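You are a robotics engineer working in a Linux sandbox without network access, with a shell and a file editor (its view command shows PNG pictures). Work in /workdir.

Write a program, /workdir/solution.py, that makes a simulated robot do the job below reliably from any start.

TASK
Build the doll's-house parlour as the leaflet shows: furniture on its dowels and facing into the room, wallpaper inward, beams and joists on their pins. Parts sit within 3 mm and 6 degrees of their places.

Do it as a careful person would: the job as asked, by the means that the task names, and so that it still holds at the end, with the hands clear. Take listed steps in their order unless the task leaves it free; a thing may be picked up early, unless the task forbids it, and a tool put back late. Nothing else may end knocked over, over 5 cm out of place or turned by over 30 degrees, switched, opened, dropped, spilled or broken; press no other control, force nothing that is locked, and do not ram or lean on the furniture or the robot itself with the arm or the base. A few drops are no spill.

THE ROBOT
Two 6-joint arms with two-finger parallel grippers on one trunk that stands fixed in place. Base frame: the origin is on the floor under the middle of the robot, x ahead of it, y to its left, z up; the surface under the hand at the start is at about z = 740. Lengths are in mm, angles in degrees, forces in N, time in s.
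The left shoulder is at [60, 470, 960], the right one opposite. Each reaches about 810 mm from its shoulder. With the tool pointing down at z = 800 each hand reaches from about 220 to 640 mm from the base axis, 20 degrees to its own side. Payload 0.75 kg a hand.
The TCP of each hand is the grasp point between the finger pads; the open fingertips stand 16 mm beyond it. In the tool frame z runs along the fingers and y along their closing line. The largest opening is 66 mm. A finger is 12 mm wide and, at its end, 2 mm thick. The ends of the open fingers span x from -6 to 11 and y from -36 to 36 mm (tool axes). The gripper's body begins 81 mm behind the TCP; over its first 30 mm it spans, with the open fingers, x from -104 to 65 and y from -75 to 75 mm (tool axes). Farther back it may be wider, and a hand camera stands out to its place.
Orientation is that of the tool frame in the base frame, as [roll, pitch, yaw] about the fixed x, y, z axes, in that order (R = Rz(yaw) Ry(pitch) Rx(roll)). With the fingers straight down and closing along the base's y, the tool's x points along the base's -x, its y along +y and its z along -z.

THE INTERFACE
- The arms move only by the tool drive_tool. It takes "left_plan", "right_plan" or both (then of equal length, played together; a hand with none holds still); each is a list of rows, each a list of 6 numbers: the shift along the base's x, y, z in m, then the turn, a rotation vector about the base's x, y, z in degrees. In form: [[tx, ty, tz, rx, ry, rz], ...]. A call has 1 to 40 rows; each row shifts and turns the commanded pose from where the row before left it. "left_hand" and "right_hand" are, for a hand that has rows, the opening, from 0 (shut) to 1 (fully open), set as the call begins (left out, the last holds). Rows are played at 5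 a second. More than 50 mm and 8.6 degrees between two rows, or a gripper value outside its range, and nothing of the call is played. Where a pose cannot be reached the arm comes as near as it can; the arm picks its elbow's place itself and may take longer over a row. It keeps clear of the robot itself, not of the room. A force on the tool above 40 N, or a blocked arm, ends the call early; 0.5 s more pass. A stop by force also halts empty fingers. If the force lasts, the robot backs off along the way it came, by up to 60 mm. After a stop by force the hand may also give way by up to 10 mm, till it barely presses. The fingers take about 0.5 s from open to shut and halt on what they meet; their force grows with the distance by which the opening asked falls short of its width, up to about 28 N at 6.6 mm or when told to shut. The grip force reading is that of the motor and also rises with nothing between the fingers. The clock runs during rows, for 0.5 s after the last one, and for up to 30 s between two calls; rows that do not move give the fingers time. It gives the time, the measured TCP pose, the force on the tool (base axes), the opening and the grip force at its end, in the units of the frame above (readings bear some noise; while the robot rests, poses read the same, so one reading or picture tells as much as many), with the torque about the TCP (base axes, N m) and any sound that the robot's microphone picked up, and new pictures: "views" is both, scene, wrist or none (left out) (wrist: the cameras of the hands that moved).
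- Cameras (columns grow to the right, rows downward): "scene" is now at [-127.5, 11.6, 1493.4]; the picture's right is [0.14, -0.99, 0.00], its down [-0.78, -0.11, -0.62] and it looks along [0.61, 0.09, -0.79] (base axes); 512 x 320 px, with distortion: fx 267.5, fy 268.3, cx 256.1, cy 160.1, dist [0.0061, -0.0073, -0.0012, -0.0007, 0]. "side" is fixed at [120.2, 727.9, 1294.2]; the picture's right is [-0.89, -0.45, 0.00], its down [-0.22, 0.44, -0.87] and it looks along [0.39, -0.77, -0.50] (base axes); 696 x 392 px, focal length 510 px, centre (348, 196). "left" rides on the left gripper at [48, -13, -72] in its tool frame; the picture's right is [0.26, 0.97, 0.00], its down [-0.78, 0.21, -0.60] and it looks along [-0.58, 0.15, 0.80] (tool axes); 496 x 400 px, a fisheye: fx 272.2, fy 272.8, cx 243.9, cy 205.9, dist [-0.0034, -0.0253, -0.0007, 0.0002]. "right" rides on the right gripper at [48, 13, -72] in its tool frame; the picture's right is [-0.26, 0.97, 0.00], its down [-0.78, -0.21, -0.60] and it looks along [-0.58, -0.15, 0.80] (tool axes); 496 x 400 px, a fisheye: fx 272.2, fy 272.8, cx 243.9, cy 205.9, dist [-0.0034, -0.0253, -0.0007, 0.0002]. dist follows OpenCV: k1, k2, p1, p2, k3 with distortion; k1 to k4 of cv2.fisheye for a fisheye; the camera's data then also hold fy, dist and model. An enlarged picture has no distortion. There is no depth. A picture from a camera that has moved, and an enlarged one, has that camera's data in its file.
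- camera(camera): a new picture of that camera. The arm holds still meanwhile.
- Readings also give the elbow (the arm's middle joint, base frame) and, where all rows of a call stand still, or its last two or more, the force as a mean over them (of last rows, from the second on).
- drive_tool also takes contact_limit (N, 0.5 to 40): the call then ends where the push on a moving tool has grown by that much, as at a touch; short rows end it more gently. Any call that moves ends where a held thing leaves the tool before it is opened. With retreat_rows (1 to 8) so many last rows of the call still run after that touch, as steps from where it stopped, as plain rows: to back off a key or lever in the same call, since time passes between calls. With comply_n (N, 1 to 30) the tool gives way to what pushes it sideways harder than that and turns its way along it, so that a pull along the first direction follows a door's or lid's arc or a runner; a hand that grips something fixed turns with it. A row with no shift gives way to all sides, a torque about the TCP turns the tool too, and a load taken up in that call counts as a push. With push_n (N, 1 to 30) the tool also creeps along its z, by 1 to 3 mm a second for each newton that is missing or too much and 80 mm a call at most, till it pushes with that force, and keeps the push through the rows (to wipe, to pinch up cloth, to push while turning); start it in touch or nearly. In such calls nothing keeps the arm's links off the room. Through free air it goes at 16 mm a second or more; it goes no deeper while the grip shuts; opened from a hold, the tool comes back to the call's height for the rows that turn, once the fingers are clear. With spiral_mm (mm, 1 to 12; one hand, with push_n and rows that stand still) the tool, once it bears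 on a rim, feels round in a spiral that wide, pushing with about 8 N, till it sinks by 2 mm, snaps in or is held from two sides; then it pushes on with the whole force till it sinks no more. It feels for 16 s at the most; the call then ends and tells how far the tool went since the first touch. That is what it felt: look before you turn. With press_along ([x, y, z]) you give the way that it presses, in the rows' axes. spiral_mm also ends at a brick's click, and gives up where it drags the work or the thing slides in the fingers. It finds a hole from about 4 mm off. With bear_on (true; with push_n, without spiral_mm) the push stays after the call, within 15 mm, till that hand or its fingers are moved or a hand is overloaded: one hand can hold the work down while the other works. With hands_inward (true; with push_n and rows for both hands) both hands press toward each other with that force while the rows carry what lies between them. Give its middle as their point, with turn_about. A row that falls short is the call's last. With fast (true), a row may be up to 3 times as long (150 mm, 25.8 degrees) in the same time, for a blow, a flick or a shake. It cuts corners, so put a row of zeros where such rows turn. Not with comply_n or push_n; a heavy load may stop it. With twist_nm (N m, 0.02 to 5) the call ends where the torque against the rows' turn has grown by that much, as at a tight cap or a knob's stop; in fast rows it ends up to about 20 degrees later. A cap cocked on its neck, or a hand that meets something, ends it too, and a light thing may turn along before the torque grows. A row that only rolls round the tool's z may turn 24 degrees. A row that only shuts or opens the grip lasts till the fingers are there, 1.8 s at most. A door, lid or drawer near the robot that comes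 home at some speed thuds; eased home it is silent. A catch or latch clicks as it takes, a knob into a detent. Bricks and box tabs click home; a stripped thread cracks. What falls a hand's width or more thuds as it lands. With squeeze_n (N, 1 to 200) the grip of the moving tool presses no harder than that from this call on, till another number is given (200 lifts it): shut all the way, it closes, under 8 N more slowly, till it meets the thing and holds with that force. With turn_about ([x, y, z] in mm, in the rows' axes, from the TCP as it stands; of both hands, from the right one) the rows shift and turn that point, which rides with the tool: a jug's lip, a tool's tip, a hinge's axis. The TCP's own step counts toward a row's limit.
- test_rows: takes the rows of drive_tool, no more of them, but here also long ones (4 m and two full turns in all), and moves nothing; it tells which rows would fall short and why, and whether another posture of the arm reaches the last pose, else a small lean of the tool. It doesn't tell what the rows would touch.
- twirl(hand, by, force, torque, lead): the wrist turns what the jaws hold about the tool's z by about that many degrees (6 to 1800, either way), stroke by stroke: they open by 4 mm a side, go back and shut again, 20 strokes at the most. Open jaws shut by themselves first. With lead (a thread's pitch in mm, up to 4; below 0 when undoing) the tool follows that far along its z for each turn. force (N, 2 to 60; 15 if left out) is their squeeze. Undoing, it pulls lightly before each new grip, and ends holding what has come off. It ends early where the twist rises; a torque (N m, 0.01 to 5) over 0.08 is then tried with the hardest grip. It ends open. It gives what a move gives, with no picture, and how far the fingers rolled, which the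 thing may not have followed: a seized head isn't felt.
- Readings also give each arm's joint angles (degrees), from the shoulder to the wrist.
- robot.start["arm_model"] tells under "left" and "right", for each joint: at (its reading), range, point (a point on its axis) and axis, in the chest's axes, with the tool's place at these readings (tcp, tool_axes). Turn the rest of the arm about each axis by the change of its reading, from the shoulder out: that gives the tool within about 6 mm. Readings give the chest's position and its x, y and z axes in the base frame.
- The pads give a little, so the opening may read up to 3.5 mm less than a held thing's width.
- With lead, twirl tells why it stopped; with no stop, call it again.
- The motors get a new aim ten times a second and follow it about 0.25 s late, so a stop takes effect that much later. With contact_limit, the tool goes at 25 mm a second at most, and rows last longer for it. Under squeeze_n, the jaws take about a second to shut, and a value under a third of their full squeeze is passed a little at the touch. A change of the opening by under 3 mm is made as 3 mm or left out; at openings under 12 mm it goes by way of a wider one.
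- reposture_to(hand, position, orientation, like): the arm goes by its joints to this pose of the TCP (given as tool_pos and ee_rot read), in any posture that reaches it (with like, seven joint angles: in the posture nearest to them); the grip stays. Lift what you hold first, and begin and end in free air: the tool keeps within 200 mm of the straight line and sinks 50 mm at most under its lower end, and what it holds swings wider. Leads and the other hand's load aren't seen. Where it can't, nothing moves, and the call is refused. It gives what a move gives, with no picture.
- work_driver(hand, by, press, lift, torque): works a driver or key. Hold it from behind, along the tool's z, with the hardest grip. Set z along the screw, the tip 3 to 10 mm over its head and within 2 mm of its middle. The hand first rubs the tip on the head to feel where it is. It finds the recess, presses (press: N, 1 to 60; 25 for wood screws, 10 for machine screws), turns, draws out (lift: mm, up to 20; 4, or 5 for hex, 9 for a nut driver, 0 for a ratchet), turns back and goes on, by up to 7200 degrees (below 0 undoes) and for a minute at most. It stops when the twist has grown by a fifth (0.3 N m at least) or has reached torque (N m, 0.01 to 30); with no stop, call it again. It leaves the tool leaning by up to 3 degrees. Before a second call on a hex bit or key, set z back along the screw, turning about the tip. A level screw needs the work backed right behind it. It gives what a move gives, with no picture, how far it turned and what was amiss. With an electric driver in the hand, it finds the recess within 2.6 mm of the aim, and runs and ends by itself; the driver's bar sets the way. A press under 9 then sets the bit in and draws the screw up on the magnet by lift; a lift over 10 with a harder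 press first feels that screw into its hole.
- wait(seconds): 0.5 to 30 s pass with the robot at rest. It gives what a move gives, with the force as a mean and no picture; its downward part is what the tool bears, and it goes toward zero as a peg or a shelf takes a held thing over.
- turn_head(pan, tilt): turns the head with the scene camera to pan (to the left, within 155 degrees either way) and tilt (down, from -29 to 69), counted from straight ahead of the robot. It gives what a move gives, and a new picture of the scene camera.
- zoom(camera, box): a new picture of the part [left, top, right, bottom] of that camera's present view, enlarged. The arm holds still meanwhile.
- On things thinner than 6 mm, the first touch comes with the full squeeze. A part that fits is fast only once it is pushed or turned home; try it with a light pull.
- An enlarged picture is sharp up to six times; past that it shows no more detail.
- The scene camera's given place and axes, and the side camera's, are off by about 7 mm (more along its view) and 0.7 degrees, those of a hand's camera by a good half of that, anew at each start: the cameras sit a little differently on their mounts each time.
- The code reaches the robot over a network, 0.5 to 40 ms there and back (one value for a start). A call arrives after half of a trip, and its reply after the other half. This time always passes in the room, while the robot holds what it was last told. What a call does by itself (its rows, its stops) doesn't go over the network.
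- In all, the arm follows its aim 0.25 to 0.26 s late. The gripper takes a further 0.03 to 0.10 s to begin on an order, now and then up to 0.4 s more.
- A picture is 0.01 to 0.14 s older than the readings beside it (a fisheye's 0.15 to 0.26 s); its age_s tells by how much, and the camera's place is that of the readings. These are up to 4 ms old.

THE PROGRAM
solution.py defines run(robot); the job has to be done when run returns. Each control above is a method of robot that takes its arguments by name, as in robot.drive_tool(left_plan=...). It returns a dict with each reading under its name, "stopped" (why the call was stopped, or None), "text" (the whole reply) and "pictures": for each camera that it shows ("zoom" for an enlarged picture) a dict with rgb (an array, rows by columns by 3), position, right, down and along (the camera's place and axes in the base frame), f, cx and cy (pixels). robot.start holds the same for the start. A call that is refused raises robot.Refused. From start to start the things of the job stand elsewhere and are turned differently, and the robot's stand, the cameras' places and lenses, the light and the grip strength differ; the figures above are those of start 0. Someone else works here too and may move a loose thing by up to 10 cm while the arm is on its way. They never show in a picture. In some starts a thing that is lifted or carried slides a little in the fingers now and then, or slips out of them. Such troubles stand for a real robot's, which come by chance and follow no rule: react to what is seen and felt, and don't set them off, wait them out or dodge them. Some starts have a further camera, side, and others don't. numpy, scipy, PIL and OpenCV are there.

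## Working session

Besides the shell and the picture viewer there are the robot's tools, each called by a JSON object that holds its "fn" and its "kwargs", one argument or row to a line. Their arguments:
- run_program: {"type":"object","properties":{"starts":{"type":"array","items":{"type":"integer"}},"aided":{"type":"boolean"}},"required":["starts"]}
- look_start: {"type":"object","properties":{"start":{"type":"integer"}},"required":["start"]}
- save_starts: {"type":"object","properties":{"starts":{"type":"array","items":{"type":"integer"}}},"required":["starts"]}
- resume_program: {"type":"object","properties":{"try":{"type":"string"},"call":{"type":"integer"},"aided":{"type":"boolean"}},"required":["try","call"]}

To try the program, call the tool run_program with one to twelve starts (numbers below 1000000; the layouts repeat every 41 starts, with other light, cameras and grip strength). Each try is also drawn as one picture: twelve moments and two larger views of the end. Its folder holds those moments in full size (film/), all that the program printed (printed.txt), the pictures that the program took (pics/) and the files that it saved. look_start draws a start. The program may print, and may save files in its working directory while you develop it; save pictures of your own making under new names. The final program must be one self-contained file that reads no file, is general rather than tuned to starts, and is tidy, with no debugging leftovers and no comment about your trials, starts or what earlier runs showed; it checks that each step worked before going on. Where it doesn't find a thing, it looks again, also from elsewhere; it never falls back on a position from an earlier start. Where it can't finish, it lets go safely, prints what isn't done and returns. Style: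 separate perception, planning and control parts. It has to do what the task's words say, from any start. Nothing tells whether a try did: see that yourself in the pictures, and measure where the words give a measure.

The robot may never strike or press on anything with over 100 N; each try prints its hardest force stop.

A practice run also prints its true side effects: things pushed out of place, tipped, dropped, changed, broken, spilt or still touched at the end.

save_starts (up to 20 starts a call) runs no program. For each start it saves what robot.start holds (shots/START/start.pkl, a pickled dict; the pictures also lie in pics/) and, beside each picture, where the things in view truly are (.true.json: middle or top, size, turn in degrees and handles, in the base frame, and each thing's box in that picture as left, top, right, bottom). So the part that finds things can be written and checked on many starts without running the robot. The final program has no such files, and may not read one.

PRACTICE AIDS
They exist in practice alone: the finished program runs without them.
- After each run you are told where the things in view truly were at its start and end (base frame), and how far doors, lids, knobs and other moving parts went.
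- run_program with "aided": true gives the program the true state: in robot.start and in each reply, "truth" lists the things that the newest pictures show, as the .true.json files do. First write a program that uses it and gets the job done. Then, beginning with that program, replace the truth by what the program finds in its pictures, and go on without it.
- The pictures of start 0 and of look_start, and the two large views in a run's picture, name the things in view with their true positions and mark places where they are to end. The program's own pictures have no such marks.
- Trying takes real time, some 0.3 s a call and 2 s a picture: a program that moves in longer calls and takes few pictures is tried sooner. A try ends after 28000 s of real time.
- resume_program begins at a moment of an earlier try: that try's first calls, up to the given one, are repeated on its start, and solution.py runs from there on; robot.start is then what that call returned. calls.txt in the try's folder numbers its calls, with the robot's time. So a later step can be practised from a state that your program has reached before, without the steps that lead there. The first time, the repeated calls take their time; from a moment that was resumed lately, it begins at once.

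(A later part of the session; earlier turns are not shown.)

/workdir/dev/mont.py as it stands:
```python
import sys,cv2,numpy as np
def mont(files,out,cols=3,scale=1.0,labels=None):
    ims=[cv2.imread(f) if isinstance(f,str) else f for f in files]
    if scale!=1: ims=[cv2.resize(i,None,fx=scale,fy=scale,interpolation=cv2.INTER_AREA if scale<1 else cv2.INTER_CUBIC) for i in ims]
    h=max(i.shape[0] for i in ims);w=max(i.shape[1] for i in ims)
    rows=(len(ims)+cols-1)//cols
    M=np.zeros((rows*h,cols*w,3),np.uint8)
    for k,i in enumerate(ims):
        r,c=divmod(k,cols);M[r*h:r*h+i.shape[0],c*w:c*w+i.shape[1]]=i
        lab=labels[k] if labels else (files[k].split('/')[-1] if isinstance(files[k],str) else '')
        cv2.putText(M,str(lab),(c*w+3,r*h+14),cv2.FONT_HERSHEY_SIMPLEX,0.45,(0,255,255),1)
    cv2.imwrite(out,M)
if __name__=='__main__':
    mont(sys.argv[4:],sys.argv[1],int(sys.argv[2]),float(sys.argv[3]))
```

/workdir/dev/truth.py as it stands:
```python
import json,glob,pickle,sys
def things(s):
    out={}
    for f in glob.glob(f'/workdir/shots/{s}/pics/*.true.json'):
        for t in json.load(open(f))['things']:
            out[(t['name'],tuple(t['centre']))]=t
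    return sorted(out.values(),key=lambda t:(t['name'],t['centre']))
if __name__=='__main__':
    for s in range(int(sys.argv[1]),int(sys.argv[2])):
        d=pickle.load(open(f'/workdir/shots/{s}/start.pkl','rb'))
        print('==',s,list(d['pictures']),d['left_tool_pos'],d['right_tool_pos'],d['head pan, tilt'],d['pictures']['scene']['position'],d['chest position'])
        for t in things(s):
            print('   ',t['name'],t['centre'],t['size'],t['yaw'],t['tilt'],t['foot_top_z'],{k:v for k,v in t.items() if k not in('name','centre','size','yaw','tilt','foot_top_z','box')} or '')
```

```bash
cd /workdir; cat src/44_job.py src/46_build.py
```

```text
# ======================================================================================
# Control: handling one part
# ======================================================================================

class Handler:
    """Picks a part up, passes it from hand to hand and sets it, checking each stage by sight."""

    def __init__(self, world, planner, eyes, finder, mover):
        self.world, self.planner, self.eyes, self.finder, self.mover = world, planner, eyes, finder, mover

    def _lose(self, part):
        self.world.forget(part)
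        return Trouble(f"the {part.name} is not where it was")

    def _head_view(self, part):
        return self.eyes.from_head(apply(part.pose, part.shape.points))

    def _in_fingers(self, hand, slide, pivot, firm=1.3):
        """Covariance of a part's pose between the pads, which it may have slid along."""
        tool = self.world.tool(hand)
        axes = np.kron(np.eye(2), tool[:3, :3])
        return repivot(axes @ spread_of((slide, 0.5 * firm, slide), (firm, 1.5 * slide, firm)) @ axes.T, apply(tool, PAD), pivot)

    def holds(self, part):
        return part.holder.opening > max(part.hold.width - 6, 0.8)

    def watch(self, part, slide, reply=None, helped=False, extra=()):
        """Measure how a part lies in the fingers, maybe with the help of the other hand's camera. Returns the views."""
        hand = part.holder
        views = [self.eyes.from_hand(hand, reply), self._head_view(part), *extra]
        if helped:
            views.append(self.eyes.from_hand(self.world.other(hand)))
        tool = self.world.tool(hand)
        rivals = [motion(np.r_[back * tool[:3, 2] - drop * Z, angle * tool[:3, 1]], apply(tool, PAD)) @ part.pose
                  for angle in (0, -8, 8, -17, 17, -28, 28) for back, drop in ((0, 0), (6, 0), (0, 5), (0, 10))][1:]
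        score = self.finder.locate(part, views, self._in_fingers(hand, slide, part.middle), rivals if slide > 1 else [])
        if not self.holds(part) or score < -0.5:
            raise Trouble(f"the {part.name} does not show in the {hand.name} hand")
        return views

    def _check_approach(self, part, view):
        """Make sure that a part and its neighbours are still where they were, before the fingers go among them."""
        near = [p for p in self.world.loose() if np.linalg.norm(p.middle - part.middle) < 130 + p.shape.radius]
        gone = self.finder.gone(near, [view, self.eyes.from_head(np.vstack([apply(p.pose, p.shape.points) for p in near]))])
        for moved_part in gone:
            self.world.forget(moved_part)
        if gone:
            raise Trouble(f"the {gone[0].name} has been moved")

    def _close_on(self, part, hold):
        """Bring the open fingers round a part, by sight, and shut them."""
        hand, mover, grasp, planned = hold.hand, self.mover, hold.grasp @ skewing(hold.skew), part.pose
        reply = mover.travel(hand, part.pose @ grasp @ pose(-STAND_OFF * Z), hold.opening, look=True,
                             check=None if part.holder else lambda view: self._check_approach(part, view))
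        views = [self.eyes.from_hand(hand, reply)]
        if part.holder:
            doubt = spread_of(2.5, 2.5)
            self.watch(part, 2, extra=views)
        else:
            doubt = part.doubt
            if self.finder.locate(part, views + [self._head_view(part)], doubt, flips=True) < 0.3:
                raise self._lose(part)
        if np.linalg.norm(gap(planned @ grasp, part.pose @ grasp) * (1, 1, 1, 0.7, 0.7, 0.7)) > 11:
            raise Trouble(f"the {part.name} lies otherwise than was thought")
        for back, share in ((14, 0.3), (0, 0.15), (0, 0.15), (0, 0.15)):
            goal = part.pose @ grasp @ pose(-back * Z)
            if (np.abs((inverse(goal) @ self.world.tool(hand))[:3, 3]) < (1.8, 1.3, 1.8)).all():
                break
            self.eyes.measure(part, [self.eyes.from_hand(hand, mover.glide(hand, goal, look=True))], doubt * share)
        if np.linalg.norm(gap(part.pose @ grasp, self.world.tool(hand))[:3]) < 5:
            mover.open_to(hand, 0)
            mover.open_to(hand, 0)
            if max(hold.width - 5, 0.8) < hand.opening < hold.width + 4.5 + 0.3 * abs(hold.skew):
                return
        self.planner.failures[hand].append(part.pose @ hold.grasp)
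        mover.open_to(hand, hold.opening)
        mover.glide(hand, self.world.tool(hand) @ pose(-STAND_OFF * Z))
        raise Trouble(f"the fingers missed the {part.name}")

    def _take(self, part, hold):
        """Shut the fingers on a part, and reckon that the pads square and centre it."""
        self._close_on(part, hold)
        grip = inverse(self.world.tool(hold.hand)) @ part.pose
        square = motion(np.r_[0, 0, 0, np.degrees(np.cross(grip[:3, :3] @ hold.grasp[:3, 1], Y))], PAD) @ grip
        part.holder, part.hold, part.grip = hold.hand, hold, shifted(square, -apply(square, apply(hold.grasp, PAD))[1] * Y)
        self.world.refresh()

    def pick(self, part, hold):
        self._take(part, hold)
        tool = self.world.tool(hold.hand)
        reply = self.mover.glide(hold.hand, shifted(tool, 14 * Z), shifted(tool, LIFT * Z) @ pose(-4 * Z), step=4, free=False, look=True)
        self.watch(part, 2, reply)

    def pass_over(self, part, hold, meeting):
        giver, opening, mover = part.holder, part.hold.opening - 4, self.mover
        mover.travel(giver, meeting @ inverse(part.grip))
        self._take(part, hold)
        mover.open_to(giver, opening)
        mover.glide(giver, self.world.tool(giver) @ pose(-45 * Z), step=7)
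        self.watch(part, 1.5, helped=True)

    def _hover(self, part, place):
        """Bring a held part over its place, and see how it lies in the fingers. Returns its Landing and the views."""
        for _ in range(3):
            landing = self.planner.landing(part, place)
            if landing is None:
                break
            hover = landing.at(place.entry + HOVER + 8)
            views = self.watch(part, 2.5, self.mover.travel(part.holder, hover @ inverse(part.grip), look=True))
            if difference(part.name, part.pose, hover) < 5:
                return landing, views
        raise Trouble(f"the {part.name} has shifted in the fingers")

    def _let_go(self, part, rest):
        """Open the fingers and draw them back. Returns what the hand then sees."""
        hand = part.holder
        self.mover.relax(hand)
        self.mover.open_to(hand, max(part.hold.width, hand.opening) + 7)
        part.holder, part.pose, tool = None, rest, self.world.tool(hand)
        return self.eyes.from_hand(hand, self.mover.glide(
            hand, shifted(tool, Z) @ pose(-14 * Z), shifted(tool, 4 * Z) @ pose(-36 * Z), look=True))

    def put_down(self, part, place):
        landing, _ = self._hover(part, place)
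        self.mover.carry(part, landing.seat, step=4, press=3)
        if self.finder.locate(part, [self._let_go(part, landing.seat), self._head_view(part)], STANDING) < 0.3:
            raise self._lose(part)

    def lay_aside(self, part):
        """Lower a held part, turned as it is, onto a free spot of the mat."""
        rest = self.planner.free_spot(part)
        if rest is not None:
            self.mover.travel(part.holder, shifted(rest, 15 * Z) @ inverse(part.grip))
            self.mover.carry(part, rest, step=4, press=2)
            self._let_go(part, rest)

    def _post_watcher(self, part, place, landing, views):
        """Send the free hand to where its camera best shows a held part's foot over its place."""
        watcher = self.world.other(part.holder)
        tools = [landing.at(height) @ inverse(part.grip) @ pose(-back * Z)
                 for height, back in ((landing.early, 0), (landing.early, 30), (place.entry, 0))]
        vantages = self.planner.vantages(watcher, apply(landing.at(place.entry + 12), (0, 0, part.shape.low[2])), tools)
        if vantages:
            self.mover.travel(watcher, self.eyes.best_vantage(watcher, vantages, part, views), FULL_OPENING)

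    def _engage(self, part, landing):
        """Centre a part just over what takes it, and feel it in. Returns whether it has sunk."""
        mover, entry = self.mover, landing.entry

        def sunk():
            return landing.height_of(part) < entry - min(entry / 2, 4)

        self.watch(part, 0.8, mover.carry(part, landing.at(entry + HOVER), look=True), helped=True)
        for _ in range(3):
            hover = landing.at(entry + HOVER - 1)
            if np.linalg.norm(gap(hover, part.pose)[:2]) < 0.8:
                break
            mover.carry(part, hover)
        mover.carry(part, landing.at(entry - 2), step=3, press=5.5)
        for radii in ((0.8, 3), (3, 5.5)):
            if not sunk():
                mover.circle(part, landing.at(entry - 2), radii)
        return sunk()

    def _lower(self, part, landing):
        """Lower an engaged part by stages, and wriggle it where it sticks. Returns whether it is seen to be down."""
        mover, stalls = self.mover, 0
        while stalls < 3:
            aim = max(landing.height_of(part) - 18, landing.early)
            reply = mover.carry(part, landing.at(aim), free=False, press=0 if aim else 3 + 3 * stalls, look=aim == landing.early)
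            if aim == landing.early:
                self.watch(part, 1, reply, helped=True)
            if landing.height_of(part) > aim + (6 if aim else 2):
                stalls += 1
                mover.circle(part, landing.at(landing.height_of(part) - 2), (0.8, 3))
            elif aim == landing.early:
                goal = landing.at(landing.height_of(part))
                for _ in range(2):
                    if np.linalg.norm(gap(goal, part.pose)[:2]) > 1.5:
                        mover.carry(part, goal, free=False)
                return difference(part.name, goal, part.pose) < 6
        return False

    def fit(self, part, place):
        landing, views = self._hover(part, place)
        self._post_watcher(part, place, landing, views)
        self.watch(part, 2, helped=True)
        for _ in range(6):
            if self._engage(part, landing) and self._lower(part, landing):
                break
            self.mover.carry(part, shifted(part.pose, (landing.seat[2, 3] + place.entry + HOVER - part.pose[2, 3]) * Z), free=False)
        else:
            raise Trouble(f"the {part.name} does not go in")
        watcher = self.world.other(part.holder)
        views = [self._let_go(part, landing.seat), self.eyes.from_hand(watcher), self._head_view(part)]
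        hung = [shifted(landing.seat, rise * Z) for rise in np.arange(6, landing.early + 7, 6)]
        if self.finder.locate(part, views, spread_of((1, 1, 2), 1.5), hung, flips=True) < 0.2:
            raise self._lose(part)
        if not place.takes(part):
            raise Trouble(f"the {part.name} does not sit right")

    def bring(self, part, place, plan):
        for _ in range(9):
            if not part.holder:
                self.pick(part, plan.holds[0])
            elif len(plan.holds) > 1:
                self.pass_over(part, plan.holds[1], plan.meetings[0])
            elif plan.place is not place:
                self.put_down(part, plan.place)
            else:
                return self.fit(part, place)
            plan = self.planner.plan(part, place)
            if plan is None:
                break
        raise Trouble(f"no way to bring the {part.name} to its place")


# ======================================================================================
# Control: the job as a whole
# ======================================================================================

def looking(side, x, y, z, heading, tilt):
    """A tool pose in the kit frame, given as for the left hand, that points down and somewhat inward."""
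    return pose((x, y * side, z), turn(-heading * side * Z) @ turn(-tilt * Y) @ np.diag([-1.0, 1, -1]))


class Builder:
    """Follows the leaflet step by step, and recovers from what goes wrong."""

    ATTEMPTS = 7
    LOOKOUTS = [(-75, 75, 230, 30, 25), (-130, 250, 230, 0, 15), (-130, 450, 200, 0, 15), (-30, 300, 250, 0, 35),
                (-170, 60, 200, 60, 5), (20, 150, 260, 60, 35)]

    def __init__(self, world, eyes):
        self.world, self.eyes = world, eyes
        self.planner, self.finder = Planner(world), Finder(world, eyes)
        self.mover = Mover(world, self.planner, eyes)
        self.handler = Handler(world, self.planner, eyes, self.finder, self.mover)

    def _warm_up(self, hand):
        """Let a hand see its own fingers and the floor from two sides, to learn its errors."""
        replies = [self.mover.travel(hand, looking(hand.side, -75, 75, 200, 30, 25), FULL_OPENING, look=True)]
        replies += [self.mover.open_to(hand, opening, look=True) for opening in (40, 18)]
        self.eyes.calibrate(hand, replies)
        self.eyes.from_hand(hand, replies[-1])
        self.eyes.from_hand(hand, self.mover.travel(hand, looking(hand.side, -100, 130, 210, 70, 35), 50, look=True))
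        self.mover.rest(hand)

    def prepare(self):
        self.finder.check_slots()
        self.finder.find_missing(self.finder.overview())
        for hand in self.world.hands:
            self._warm_up(hand)
        if self.finder.missing():
            self._seek_by_hand()

    def _seek_by_hand(self):
        for hand in self.world.hands:
            for lookout in self.LOOKOUTS:
                if self.finder.missing() and not self.world.load(hand):
                    with contextlib.suppress(Trouble):
                        reply = self.mover.travel(hand, looking(hand.side, *lookout), FULL_OPENING, look=True)
                        self.finder.find_missing([self.eyes.from_hand(hand, reply)])
            if not self.world.load(hand):
                self.mover.rest(hand)

    def _seek(self):
        """Look for the parts that are missing: with the head, the arms out of its way, and then with the hands."""
        for hand in self.world.hands:
            if not self.world.load(hand):
                self.mover.rest(hand)
        self.finder.find_missing(self.finder.overview())
        if self.finder.missing():
            self._seek_by_hand()

    def _take_stock(self, parts):
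        """Forget those of some parts that the head sees gone. Returns whether there were any."""
        gone = []
        for band in (-1, 0, 1):
            group = [part for part in parts if np.clip(round(part.middle[1] / 280), -1, 1) == band]
            if group:
                gone += self.finder.gone(group, [self.eyes.from_head(np.vstack([apply(p.pose, p.shape.points) for p in group]))])
        for part in gone:
            self.world.forget(part)
        return bool(gone)

    def _recover(self):
        """After a trouble: see what the hands still hold, free them, and find what has gone astray."""
        for hand in self.world.hands:
            load = self.world.load(hand)
            if load and not self.handler.holds(load):
                self.world.forget(load)
                load = None
            if not load and not self.mover.resting(hand):
                self.mover.open_to(hand, min(hand.opening + 10, FULL_OPENING))
                self.mover.rest(hand)
        self._take_stock([part for part in self.world.parts if not part.holder])
        if self.finder.missing():
            self._seek()

    def _choose(self, place, step):
        """The best (part, plan) for a place, with an eye to a twin place that is still to be filled."""
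        parts = ([part for part in self.world.parts if part.holder and part.name == place.kind]
                 or [part for part in self.world.loose() if part.name == place.kind])
        twins = [other for other in step if other is not place and other.kind == place.kind and not other.part]
        options = []
        for part in parts:
            plan = self.planner.plan(part, place)
            if plan:
                onward = self.planner.plan(parts[part is parts[0]], twins[0]) if len(parts) == 2 == len(twins) + 1 else plan
                options.append((plan.cost + (onward.cost if onward else 40), part, plan))
        if not options:
            raise Trouble(f"no way to bring a {place.kind} to its place" if parts else f"no {place.kind} was found")
        return min(options, key=lambda option: option[0])[1:]

    def _fill(self, place, step):
        trouble = None
        for _ in range(self.ATTEMPTS):
            try:
                if trouble:
                    self._recover()
                elif self._take_stock(self.world.loose()):
                    self._seek()
                part, plan = self._choose(place, step)
                return self.handler.bring(part, place, plan)
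            except Trouble as error:
                trouble = error
                print(f"Trying again: {trouble}")
        raise trouble

    def build(self, steps):
        for _ in range(2 * sum(map(len, steps))):
            open_places = [(place, step) for step in steps for place in step if not place.part]
            if not open_places:
                return
            self._fill(*open_places[0])

    def withdraw(self):
        """Set down whatever is still held, and take the hands clear."""
        for hand in self.world.hands:
            with contextlib.suppress(Trouble):
                if self.world.load(hand):
                    self.handler.lay_aside(self.world.load(hand))
            with contextlib.suppress(Trouble):
                self.mover.rest(hand)


def set_up(robot):
    """Move the arms out of the head's view, and find the kit."""
    link = Link(robot)
    hands = [Hand(link, name) for name in SIDES]
    link.listeners += [hand.read for hand in hands]
    for hand in hands:
        hand.swing_to(backward(hand.side, rest_pose(hand.side)))
    for pan, tilt in ((0, 46), (0, 54), (-20, 46), (20, 46), (0, 36)):
        view = View(link.call("turn_head", pan=pan, tilt=tilt)["pictures"]["scene"])
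        kit = find_kit(view)
        if kit is not None:
            world = World(kit, hands)
            link.listeners.append(world.refresh)
            return Builder(world, Eyes(link, world, view))
    raise Trouble("the kit was not found")


def run(robot):
    steps, builder = leaflet_steps(), None
    try:
        builder = set_up(robot)
        builder.prepare()
        builder.build(steps)
    except Trouble as trouble:
        print(f"Stopped: {trouble}")
    if builder:
        builder.withdraw()
    undone = [place.kind for step in steps for place in step if not place.part]
    print("Not in place: " + ", ".join(undone) if undone else "The parlour is built.")
```

```bash
cd /workdir; mkdir -p dev/surveys; for d in runs/028_start*; do s=${d##*start}; cp $d/survey.pkl dev/surveys/$s.pkl; done; ls -la dev/surveys; cat dev/sv.py dev/s8.py; cat dev/spy.py dev/rec.py dev/state.py dev/x6.py dev/x5.py build.sh dev/lg.sh dev/res.sh
```

```text
total 63800
drwxr-xr-x 2 agent agent    4096 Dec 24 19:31 .
drwxr-xr-x 5 agent agent    4096 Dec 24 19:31 ..
-rw-r--r-- 1 agent agent 5440147 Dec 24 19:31 42.pkl
-rw-r--r-- 1 agent agent 5440145 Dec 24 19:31 43.pkl
-rw-r--r-- 1 agent agent 5440149 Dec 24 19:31 44.pkl
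-rw-r--r-- 1 agent agent 5440148 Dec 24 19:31 49.pkl
-rw-r--r-- 1 agent agent 5440145 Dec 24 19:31 52.pkl
-rw-r--r-- 1 agent agent 5440146 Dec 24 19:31 53.pkl
-rw-r--r-- 1 agent agent 5440147 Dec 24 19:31 55.pkl
-rw-r--r-- 1 agent agent 5440149 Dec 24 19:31 58.pkl
-rw-r--r-- 1 agent agent 5440153 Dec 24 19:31 61.pkl
-rw-r--r-- 1 agent agent 5440148 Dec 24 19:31 66.pkl
-rw-r--r-- 1 agent agent 5440147 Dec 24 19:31 68.pkl
-rw-r--r-- 1 agent agent 5440147 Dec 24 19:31 69.pkl
from lib import *
class FakeLink:
    def __init__(s,d): s.d=d;s.n=0
def survey_data(s):
    d=pickle.load(open(glob.glob(f'/workdir/runs/02[2-9]_start{s}/survey.pkl')[0],'rb'))
    v=View(d['scene']['pictures']['scene']);K=find_kit(v);hands=[FakeHand(n) for n in SIDES]
    for h in hands: h.q=np.delete(np.array(d['scene'][h.name+'_joint angles'],float),2)
    w=World(K,hands);e=Eyes(None,w,v);views=[]
    for z in d['zooms']:
        u=View(z['pictures']['zoom']);u.pose=v.pose@inverse(v.read_pose)@u.read_pose;u.masks=[m for h in hands for m in w.arm_masks(h)];u.doubt=v.doubt;u.balance(FIXTURES+u.masks);views.append(u)
    return d,w,e,views
def truth_parts(truth):
    w=min((t for t in truth if 'post' in t['name']),key=lambda t:t['centre'][1]);O=np.array([w['centre'][0]+145,w['centre'][1]-194,750.]);out=[]
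    for t in truth:
        k=next(v for n,v in KINDS.items() if n in t['name']);R=turn(t['yaw']*Z)
        out.append(Part(k,pose(np.array(t['centre'])-O-R@SHAPES[k].middle,R),spread_of((2.5,2.5,.7),(1,2.5,4))));out[-1].tilt=t.get('tilt',0)
    return out
def offline_eyes(s):
    d,w,e,views=survey_data(s)
    def fh(points,border=12):
        points=np.array(points,float);c=e.head_view.project(points).mean(0);span=np.ptp(e.head_view.project(points),axis=0).max()
        def cost(v):
            px=v.project(points);return (~v.inside(px,-15)).mean()*3+np.linalg.norm(px.mean(0)-v.size/2)/300-v.focal[0]/1500
        v=copy.copy(min(views,key=cost));e._settle(v,e.head_view.doubt,w.parts+v.masks);return v
    e.from_head=fh
    return d,w,e,views
from sv import *
for s in map(int,sys.argv[1:]):
    d,w,e,views=offline_eyes(s);T=truth_parts(d['scene']['truth']);F=Finder(w,e);t=time.time()
    F.check_slots();t1=time.time()-t;F.find_missing(F.overview());out=[]
    for p in w.parts:
        tp=min((q for q in T if q.name==p.name),key=lambda q:np.linalg.norm(q.middle-p.middle));er=np.linalg.norm(p.middle-tp.middle)
        if er>1.6 or abs(lean_of(p.pose)-tp.tilt)>2.5: out.append('%s e%.1f l%.0f'%(p.name,er,lean_of(p.pose)-tp.tilt))
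    print(s,F.missing(),out,'%.1f %.1f'%(t1,time.time()-t),flush=True)
    pickle.dump([(p.name,p.pose) for p in w.parts],open('/workdir/dev/worlds/%d.pkl'%s,'wb'))

# ---------------- development aids ----------------
import pickle,time,os,traceback
np.set_printoptions(precision=2,suppress=True,linewidth=190)
OVERLAYS=os.path.exists('/workdir/dev/overlays')
_log=open('log.txt','w');_S={'n':0,'t':0,'calls':0};os.makedirs('ov',exist_ok=True)
def log(*a): print(*a,file=_log,flush=True)
KINDS={'fireplace':'fireplace','dresser':'dresser','clock':'clock','armchair':'armchair','table':'table','post':'post','long wall':'long wall','door':'door wall','window':'window wall','beam':'beam','joist':'joist'}
def _draw(view,outs):
    im=(255*(view.rgb[...,::-1].clip(0,255)/255)**.6).astype(np.uint8);im=cv2.resize(im,None,fx=1.5,fy=1.5,interpolation=cv2.INTER_CUBIC)
    for o in outs:
        if not len(o): continue
        o.search(4);pl,su=o.match(np.zeros(len(o)),0.8)
        for q,s in zip(o.pixels,su): cv2.circle(im,tuple(np.rint(((q+.5)*1.5-.5)*4).astype(int)),3,(0,255,0) if s>0.08 else (0,0,255),-1,cv2.LINE_AA,2)
    return im
def _safe(f,*a,**k):
    try: return f(*a,**k)
    except Exception: log('SPYERR',traceback.format_exc()[-300:])
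def _wrap(cls,name,after=None,before=None):
    f=getattr(cls,name)
    def g(*a,**k):
        st=_safe(before,*a,**k) if before else None
        r=f(*a,**k)
        if after: _safe(after,r,st,*a,**k)
        return r
    setattr(cls,name,g)
def _call(r,st,s,control,**k):
    _S['t']=r.get('time',_S['t']);_S['calls']+=1;_S['last']=r
    x=[l for l in r['text'].split('\n') if not any(l.startswith(p) for p in('time','left_','right_','left joints','right joints','chest','head pan'))]
    if control=='drive_tool' and any('pic' not in l for l in x): log('   TEXT',[l for l in x if 'pic' not in l])
_wrap(Link,'call',_call)
def _fh(r,st,s,h,*a,**k):
    d=gap(st,s.world.tool(h));sd=np.sqrt(np.diag(r.doubt))
    if np.abs(d[:3]).max()>1.2 or sd[:3].max()>.45: log('    look',h.name[0],d,'sd',sd)
_wrap(Eyes,'from_hand',_fh,lambda s,h,*a,**k:s.world.tool(h))
def _ms(f,st,s,part,views,guesses):
    _S['n']+=1;n=_S['n']
    log('   fit#%d'%n,part.name,'held' if part.holder else 'free','d',gap(st,part.pose).round(1),f and ('sh %.2f b%.0f'%(f.share,f.backing),np.round(f.counts).astype(int).tolist()),'at',part.pose[:3,3].round(1),'lean %.1f yaw %.1f'%(lean_of(part.pose),yaw_of(part.pose)),globals().get('tdesc',lambda p:'')(part))
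    if not OVERLAYS: return
    ims=[_draw(v,[s.eyes._outline(v,part)]) for v in views];H=max(i.shape[0] for i in ims)
    cv2.imwrite('ov/%03d.jpg'%n,np.hstack([np.pad(i,((0,H-i.shape[0]),(0,0),(0,0))) for i in ims]),[1,88])
_wrap(Finder,'_fit_best',_ms,lambda s,part,*a,**k:part.pose)
_wrap(Mover,'travel',lambda r,st,s,h,T,*a,**k:log('  travel',h.name[0],'err',gap(T,s.world.tool(h)),'q',h.q.round(),'t %.0f c%d'%(_S['t'],_S['calls'])))
_wrap(Mover,'glide',lambda r,st,s,h,*T,**k:log('  glide',h.name[0],'by',gap(st,T[-1])[:3].round(1),'err',gap(T[-1],s.world.tool(h)),'F',h.force,'op',h.opening),lambda s,h,*a,**k:s.world.tool(h))
_wrap(Handler,'_close_on',lambda r,st,s,p,h:log(' closed',h.hand.name,round(h.width,1),h.hand.opening,'c%d'%_S['calls']))
def gdesc(h,P=np.eye(4)):
    T=P@h.grasp;z=T[:3,2];return '%s w%.0f at%s tilt%.0f az%.0f'%(h.hand.name[0],h.width,apply(h.grasp,PAD).round().astype(int),np.degrees(np.arccos(-z[2])),np.degrees(np.arctan2(z[1],z[0])))+(' skew%d'%h.skew if h.skew else '')
_wrap(Planner,'plan',lambda r,st,s,p,pl:log(' plan',p.name,r and '%.1f %s %s'%(r.cost,[gdesc(h,p.pose if k==0 else pl.pose) for k,h in enumerate(r.holds)],'' if r.place is pl else 'PARK %s'%r.place.pose[:3,3]),'%.1fs'%(time.time()-st)),lambda *a:time.time())
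_wrap(Handler,'fit',lambda r,st,s,p,pl:log(' FITTED',p.name,(p.pose[:3,3]-pl.pose[:3,3]),'lean %.1f'%lean_of(p.pose),'t %.0f c%d'%(_S['t'],_S['calls'])),lambda s,p,pl:(dump(),log(' fit',p.name,pl.pose[:3,3],'c%d'%_S['calls'])))
_wrap(Handler,'_engage',lambda r,st,s,p,L:log(' ENGAGE',p.name,r,gap(L.seat,p.pose),'e%d s%d l%d'%(L.early,L.skew,L.lean),'c%d'%_S['calls']))
_wrap(Handler,'_lower',lambda r,st,s,p,L:log(' LOWER',p.name,r,gap(L.seat,p.pose),'c%d'%_S['calls']))
_wrap(Mover,'circle',lambda r,st,s,p,at,rad:log('  CIRCLE',rad,'from',st,'to',gap(at,p.pose)[:3]),lambda s,p,at,rad:gap(at,p.pose)[:3])
_wrap(Finder,'gone',lambda r,st,s,ps,v:r and log('  GONE',[(p.name,p.middle.round()) for p in r]))
_wrap(Finder,'search',lambda r,st,s,k,v:log(' SEARCH',k,r and (r.middle.round(1),'lean %.0f yaw %.0f'%(lean_of(r.pose),yaw_of(r.pose))),'c%d'%_S['calls']))
_wrap(Builder,'_fill',None,lambda s,pl,step:(dump(),log('PART',pl.kind,'c%d'%_S['calls'],'cpu %.0f wall %.0f'%(time.process_time(),time.time()-_T0))))
_wrap(Builder,'_recover',None,lambda s:(dump(),log('RECOVER','c%d'%_S['calls'])))
_T0=time.time();_print=print
def print(*a,**k):
    _print(*a,**k)
    if 'file' not in k: _print('PRINT',*a,file=_log,flush=True)
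def truth_parts(truth):
    w=min((t for t in truth if 'post' in t['name']),key=lambda t:t['centre'][1]);O=np.array([w['centre'][0]+145,w['centre'][1]-194,750.]);out=[]
    for t in truth:
        k=next(v for n,v in KINDS.items() if n in t['name']);R=turn(t['yaw']*Z)
        out.append(Part(k,pose(np.array(t['centre'])-O-R@SHAPES[k].middle,R),STANDING+spread_of(0,(0,2*('wall' in k),0))))
    return out

def dump():
    os.makedirs('st',exist_ok=True);pickle.dump(pack(_S['B'],_S['steps']),open('st/%d.pkl'%_S['calls'],'wb'))
def resumed(link,steps):
    if 'arm_model' in link.robot.start and link.robot.start.get('time',1)==0: return None
    run_,call=open('/workdir/dev/resume.txt').read().split();_S['calls']=int(call)
    return unpack(pickle.load(open('/workdir/runs/%s/st/%s.pkl'%(run_,call),'rb')),link,steps)
_ot=Mover.open_to
def _ot2(hand,opening,*a,**k):
    r=_ot(hand,opening,*a,**k);log('  open',hand.name[0],round(opening,1),'->',hand.opening,'grip',r[hand.name+'_gripper_force'],'F',hand.force);return r
Mover.open_to=staticmethod(_ot2)
def _w(r,st,s,p,slide,*a,**k):
    d=gap(pose(apply(st,apply(inverse(st),PAD)),st[:3,:3]),pose(apply(p.grip,apply(inverse(st),PAD)),p.grip[:3,:3]))
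    if np.linalg.norm(d[:3])>2.5 or np.linalg.norm(d[3:])>4: log('  SLIDE',p.name,'tool axes',d,'down',s.world.tool(p.holder)[2,:3]*-1,'c%d'%_S['calls'])
_wrap(Handler,'watch',_w,lambda s,p,*a,**k:p.grip)

# ---------------- records for offline tuning (with the truth, when aided) ----------------
os.makedirs('rec',exist_ok=True);_S['truth']={};_S['rec']=0;_S['learn']=[]
def _kind(t): return next((v for n,v in KINDS.items() if n in t['name']),None)
def _tr(r,st,s,control,**k):
    for t in r.get('truth') or []:
        if 'O' not in _S: break
        _S['truth'].setdefault(_S['calls'],[]).append(t)
    if 'O' not in _S and r.get('truth'):
        if os.path.exists('/workdir/dev/origin.txt') and _S['calls']>12: _S['O']=np.loadtxt('/workdir/dev/origin.txt')
        c=[t for t in r['truth'] if 'clock' in t['name']]
        if c and _S['calls']<12: _S['O']=np.array([round((c[0]['centre'][0]+92)/10)*10,round((c[0]['centre'][1]+352)/10)*10,750.]);log('ORIGIN',_S['O'])
_wrap(Link,'call',_tr)
def true_of(part):
    for c in range(_S['calls'],_S['calls']-3,-1):
        ts=[t for t in _S['truth'].get(c,[]) if _kind(t)==part.name]
        if ts:
            t=min(ts,key=lambda t:np.linalg.norm(t['centre']-_S['O']-part.middle))
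            if np.linalg.norm(t['centre']-_S['O']-part.middle)<45 or c==_S['calls']-2: return dict(centre=t['centre']-_S['O'],yaw=t['yaw'],tilt=t['tilt'],age=_S['calls']-c)
def tdesc(part):
    t=true_of(part)
    return '' if t is None else 'ERR %s tilt %.0f/%d yaw %.0f/%d'%((part.middle-t['centre']).round(1),lean_of(part.pose),t['tilt'],yaw_of(part.pose),t['yaw'])
_MASKS={id(s):('f',k) for k,s in FINGER_MASKS.items()}|{id(s):('p',k) for k,s in PALM_MASKS.items()}|{id(s):('l',k) for k,s in LINK_MASKS.items()}
def _vd(v): return {**v.__dict__,'rgb':v.rgb.astype(np.uint8),'masks':[(_MASKS[id(m.shape)],m.pose) for m in v.masks]}
def _snap(part,views):
    d=pack(_S['B'],_S['steps']);d['head']={**d['head'],'rgb':None};d['lenses']=[l and {**l,'rgb':None} for l in d['lenses']]
    return pickle.dumps(dict(state=d,index=_S['B'].world.parts.index(part),views=[_vd(v) for v in views],call=_S['calls']))
def _save(st,part,**k):
    _S['rec']+=1;d=pickle.loads(st);d.update(k,after=part.pose,truth=true_of(part));pickle.dump(d,open('rec/%03d.pkl'%_S['rec'],'wb'));return _S['rec']
def _loc(r,st,s,p,views,doubt,rivals=(),flips=False):
    log('   rec%d'%_save(st,p,what='locate',doubt=doubt,rivals=rivals,flips=flips,score=r),p.name,'held' if p.holder else 'free','%.2f'%r,tdesc(p))
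_wrap(Finder,'locate',_loc,lambda s,p,views,*a,**k:_snap(p,views))
_wrap(Finder,'score',lambda r,st,s,p,v,*a:r<0.2 and log('   rec%d'%_save(_snap(p,[v]),p,what='score',score=r),p.name,'%.2f'%r,tdesc(p)))
def _ln(s,miss,heading,travel):
    _S['learn'].append((s.side,s.q.copy(),miss.copy(),heading.copy(),travel,s.slack[:,1].copy(),_S['calls']));pickle.dump(_S['learn'],open('learn.pkl','wb'))
_wrap(Hand,'_learn',None,_ln)

# ---------------- dump and restore of the program's state ----------------
def pack(B,steps):
    w=B.world;places=[p for s in steps for p in s];vd=lambda v:{k:x for k,x in v.__dict__.items() if k not in('masks',)}
    return dict(reck=w.reckoning.__dict__,hands=[{k:x for k,x in h.__dict__.items() if k!='link'} for h in w.hands],
      parts=[{**{k:x for k,x in p.__dict__.items() if k not in('shape','holder','place','hold')},'hold':p.hold and {**p.hold.__dict__,'hand':None},'holder':p.holder and p.holder.name,'place':places.index(p.place) if p.place else None} for p in w.parts],
      head=vd(B.eyes.head_view),mounts=[B.eyes.mounts.get(h) for h in w.hands],lenses=[vd(B.eyes.lenses[h]) if h in B.eyes.lenses else None for h in w.hands])
def unpack(d,link,steps):
    def mk(cls,x): o=cls.__new__(cls);o.__dict__.update(x);return o
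    hands=[mk(Hand,{**h,'link':link}) for h in d['hands']];w=World(d['reck']['first_kit'],hands);w.reckoning.__dict__.update(d['reck'])
    places=[p for s in steps for p in s]
    for x in d['parts']:
        p=Part(x['name'],x['pose'],x['doubt']);p.__dict__.update(x);p.holder=next((h for h in hands if h.name==x['holder']),None)
        p.hold=x['hold'] and mk(Hold,{**x['hold'],'hand':p.holder})
        p.place=None if x['place'] is None else places[x['place']]
        if p.place: p.place.part=p
        w.parts.append(p)
    e=Eyes(link,w,mk(View,{**d['head'],'masks':[]}))
    for h,m,l in zip(hands,d['mounts'],d['lenses']):
        if l: e.mounts[h],e.lenses[h]=m,mk(View,{**l,'masks':[]})
    if link: link.listeners+=[h.read for h in hands]+[w.refresh]
    return Builder(w,e)

def run(robot):
    steps=_S['steps']=leaflet_steps();B=None
    try:
        B=_S['B']=resumed(Link(robot),steps)
        if B is None: B=_S['B']=set_up(robot);B.prepare()
        B.build(steps)
    except Trouble as t: print('Stopped:',t)
    except Exception: log(traceback.format_exc());print('CRASH',traceback.format_exc()[-150:])
    if B: dump();B.withdraw()
    print([p.kind for s in steps for p in s if not p.part],'c%d cpu %.0f wall %.0f'%(_S['calls'],time.process_time(),time.time()-_T0))
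def run(robot):
    link=Link(robot);hands=[Hand(link,n) for n in SIDES]
    for h in hands: link.listeners.append(h.read)
    for h in hands: h.swing_to(backward(h.side,rest_pose(h.side)))
    link.call('wait',seconds=2)
    r=link.call('turn_head',pan=0,tilt=46);v=View(r['pictures']['scene']);K=find_kit(v)
    w=World(K,hands);e=Eyes(link,w,v);out={'scene':r,'zooms':[]}
    link.listeners.clear()
    def z(pts):
        e.from_head(np.array(pts,float));out['zooms'].append(_S['last'])
    for ys in ((-650,-100),(-270,270),(100,650)): z(brick((-240,150),ys,(0,60)))
    for p in truth_parts(r['truth']):
        if p.name in('fireplace','dresser','clock','armchair','table'): z(p.middle+np.array(brick(both(40),both(40),both(30))))
    z(brick((-50,120),(-390,-160),(0,20)));z(brick((-165,100),(175,370),(0,120)))
    pickle.dump(out,open('survey.pkl','wb'))
#!/bin/sh
# build.sh [dev files]: concatenate the sources (and dev add-ons) into solution.py
cd /workdir; cat src/*.py "$@" > solution.py
#!/bin/sh
# lg.sh RUN START
cd /workdir; cat runs/$1_start$2/log.txt | cut -c1-190 | grep -v "^  File\|^    ~\|^    r=f" | sed 's/np.float64//g; s/  */ /g; s/\[ /[/g; s/ \]/]/g'
#!/bin/sh
# res.sh RUN START CALL
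cd /workdir; echo "$1_start$2 $3" > dev/resume.txt; ./build.sh dev/spy.py dev/state.py dev/x6.py
```

View /workdir/start0/pics/000_scene.png

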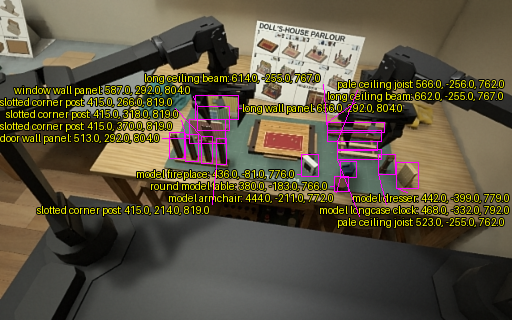

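```bash
cd /workdir/dev; cat lib.py ed.py; sed -i "s#glob.glob(f'/workdir/runs/02\[2-9\]_start{s}/survey.pkl')\[0\]#f'/workdir/dev/surveys/{s}.pkl'#" sv.py; rm -f m5.pkl; export OMP_NUM_THREADS=1; (timeout 550 python3 s8.py 42 43 44 49 52 53 > /tmp/a.txt 2>&1 &  timeout 550 python3 s8.py 55 58 61 66 68 69 > /tmp/b.txt 2>&1; wait); cat /tmp/a.txt /tmp/b.txt
```

```text
import sys,glob,pickle,time,os,json
sys.path.insert(0,'/workdir/dev')
for _f in sorted(glob.glob('/workdir/src/*.py')): exec(compile(open(_f).read(),_f,'exec'))
exec(os.environ.get('SET',''))
from mont import mont
from truth import things
np.set_printoptions(precision=2,suppress=True,linewidth=170)
def origin(s):
    w=[t for t in things(s) if 'post' in t['name']]
    return pose((w[0]['centre'][0]+145,w[0]['centre'][1]-194,750))
def start(s): return pickle.load(open(f'/workdir/shots/{s}/start.pkl','rb'))
def draw(view,outs,scale=2):
    im=cv2.resize(view.rgb[...,::-1].clip(0,255).astype(np.uint8),None,fx=scale,fy=scale,interpolation=cv2.INTER_CUBIC)
    for o in outs:
        if not len(o): continue
        o.search(4);pl,su=o.match(np.zeros(len(o)),0.8)
        for q,s in zip(o.pixels,su):
            cv2.circle(im,tuple(np.rint(((q+.5)*scale-.5)*4).astype(int)),3,(0,255,0) if s>0.08 else (0,0,255),-1,cv2.LINE_AA,2)
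    return im
gam=lambda im:(255*(im/255.)**0.6).astype(np.uint8)
KINDS={'fireplace':'fireplace','dresser':'dresser','clock':'clock','armchair':'armchair','table':'table','post':'post','long wall':'long wall','door':'door wall','window':'window wall','beam':'beam','joist':'joist'}
def pointing(az,tilt,roll=0): return turn(az*Z)@turn(-tilt*Y)@np.diag([-1.,1,-1])@turn(roll*Z)
class FakeHand:
    def __init__(s,n):
        s.name,s.side,s.opening=n,SIDES[n],66;s.q=backward(s.side,pose((330,480*s.side,1040),pointing(0,0)))
def fake_world(s):
    K=origin(s);w=World(K,[FakeHand(n) for n in SIDES])
    for t in things(s):
        k=next(v for n,v in KINDS.items() if n in t['name']);R=turn(t['yaw']*Z)
        w.parts.append(Part(k,pose(np.array(t['centre'])-K[:3,3]-R@SHAPES[k].middle,R),spread_of(2,2)))
    return w
def gdesc(h,P=np.eye(4)):
    T=P@h.grasp;z=T[:3,2];return '%s w%.0f at%s tilt%.0f az%.0f'%(h.hand.name[0],h.width,apply(h.grasp,PAD).round().astype(int),np.degrees(np.arccos(-z[2])),np.degrees(np.arctan2(z[1],z[0])))
exec(open('/workdir/dev/state.py').read())
def load(run,call=None):
    run=glob.glob('/workdir/runs/%03d_*'%run)[0];call=call or max(int(f[:-4]) for f in os.listdir(run+'/st'));steps=leaflet_steps()
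    return unpack(pickle.load(open('%s/st/%d.pkl'%(run,call),'rb')),None,steps),steps
import re
def sub(f,a,b,n=1):
    f='/workdir/'+f;s=open(f).read(); assert a in s,(f,a); assert n==0 or s.count(a)==1,(f,a,s.count(a)); open(f,'w').write(s.replace(a,b))
def between(f,a,b,new):
    """replace from the start of a up to (not including) b"""
    f='/workdir/'+f;s=open(f).read();i=s.index(a);j=s.index(b,i+1) if b else len(s);open(f,'w').write(s[:i]+new+s[j:])
42 [] [] 2.3 21.5
43 [] [] 2.5 39.5
44 [] [] 2.4 38.0
49 [] [] 2.4 37.4
52 ['armchair'] ['door wall e1.7 l-1', 'fireplace e14.9 l1'] 2.3 49.3
53 [] [] 2.3 25.7
55 [] ['long wall e1.8 l-0'] 2.5 21.6
58 [] ['door wall e1.7 l-1', 'fireplace e3.6 l179'] 2.4 37.0
61 [] ['armchair e5.8 l-6'] 2.3 29.6
66 ['armchair'] ['door wall e1.6 l-1'] 2.4 49.7
68 [] ['armchair e7.5 l-20'] 2.4 21.2
69 [] [] 2.4 38.4
```

```bash
cd /workdir/dev; export OMP_NUM_THREADS=1; (SET="WEIGHT=150" timeout 550 python3 s8.py 52 58 61 66 68 > /tmp/a.txt 2>&1 &  SET="WEIGHT=10" timeout 550 python3 s8.py 52 58 61 66 68 > /tmp/b.txt 2>&1; wait); cat /tmp/a.txt /tmp/b.txt
```

```text
52 ['armchair'] ['door wall e1.7 l-1', 'fireplace e14.9 l1'] 2.3 53.1
58 [] ['door wall e1.7 l-1', 'fireplace e3.6 l179'] 2.5 37.0
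61 [] ['armchair e5.2 l-18'] 2.4 31.9
66 ['armchair'] ['door wall e1.6 l-1'] 2.6 52.9
68 [] ['armchair e7.5 l-20'] 2.5 20.4
52 ['armchair'] ['door wall e1.7 l-1', 'fireplace e14.9 l1'] 2.3 51.0
58 [] ['door wall e1.7 l-1', 'fireplace e3.6 l179'] 2.4 35.1
61 [] ['armchair e5.8 l-6'] 2.5 31.0
66 ['armchair'] ['door wall e1.6 l-1'] 2.6 52.8
68 [] ['armchair e7.5 l-20'] 2.6 20.9
```

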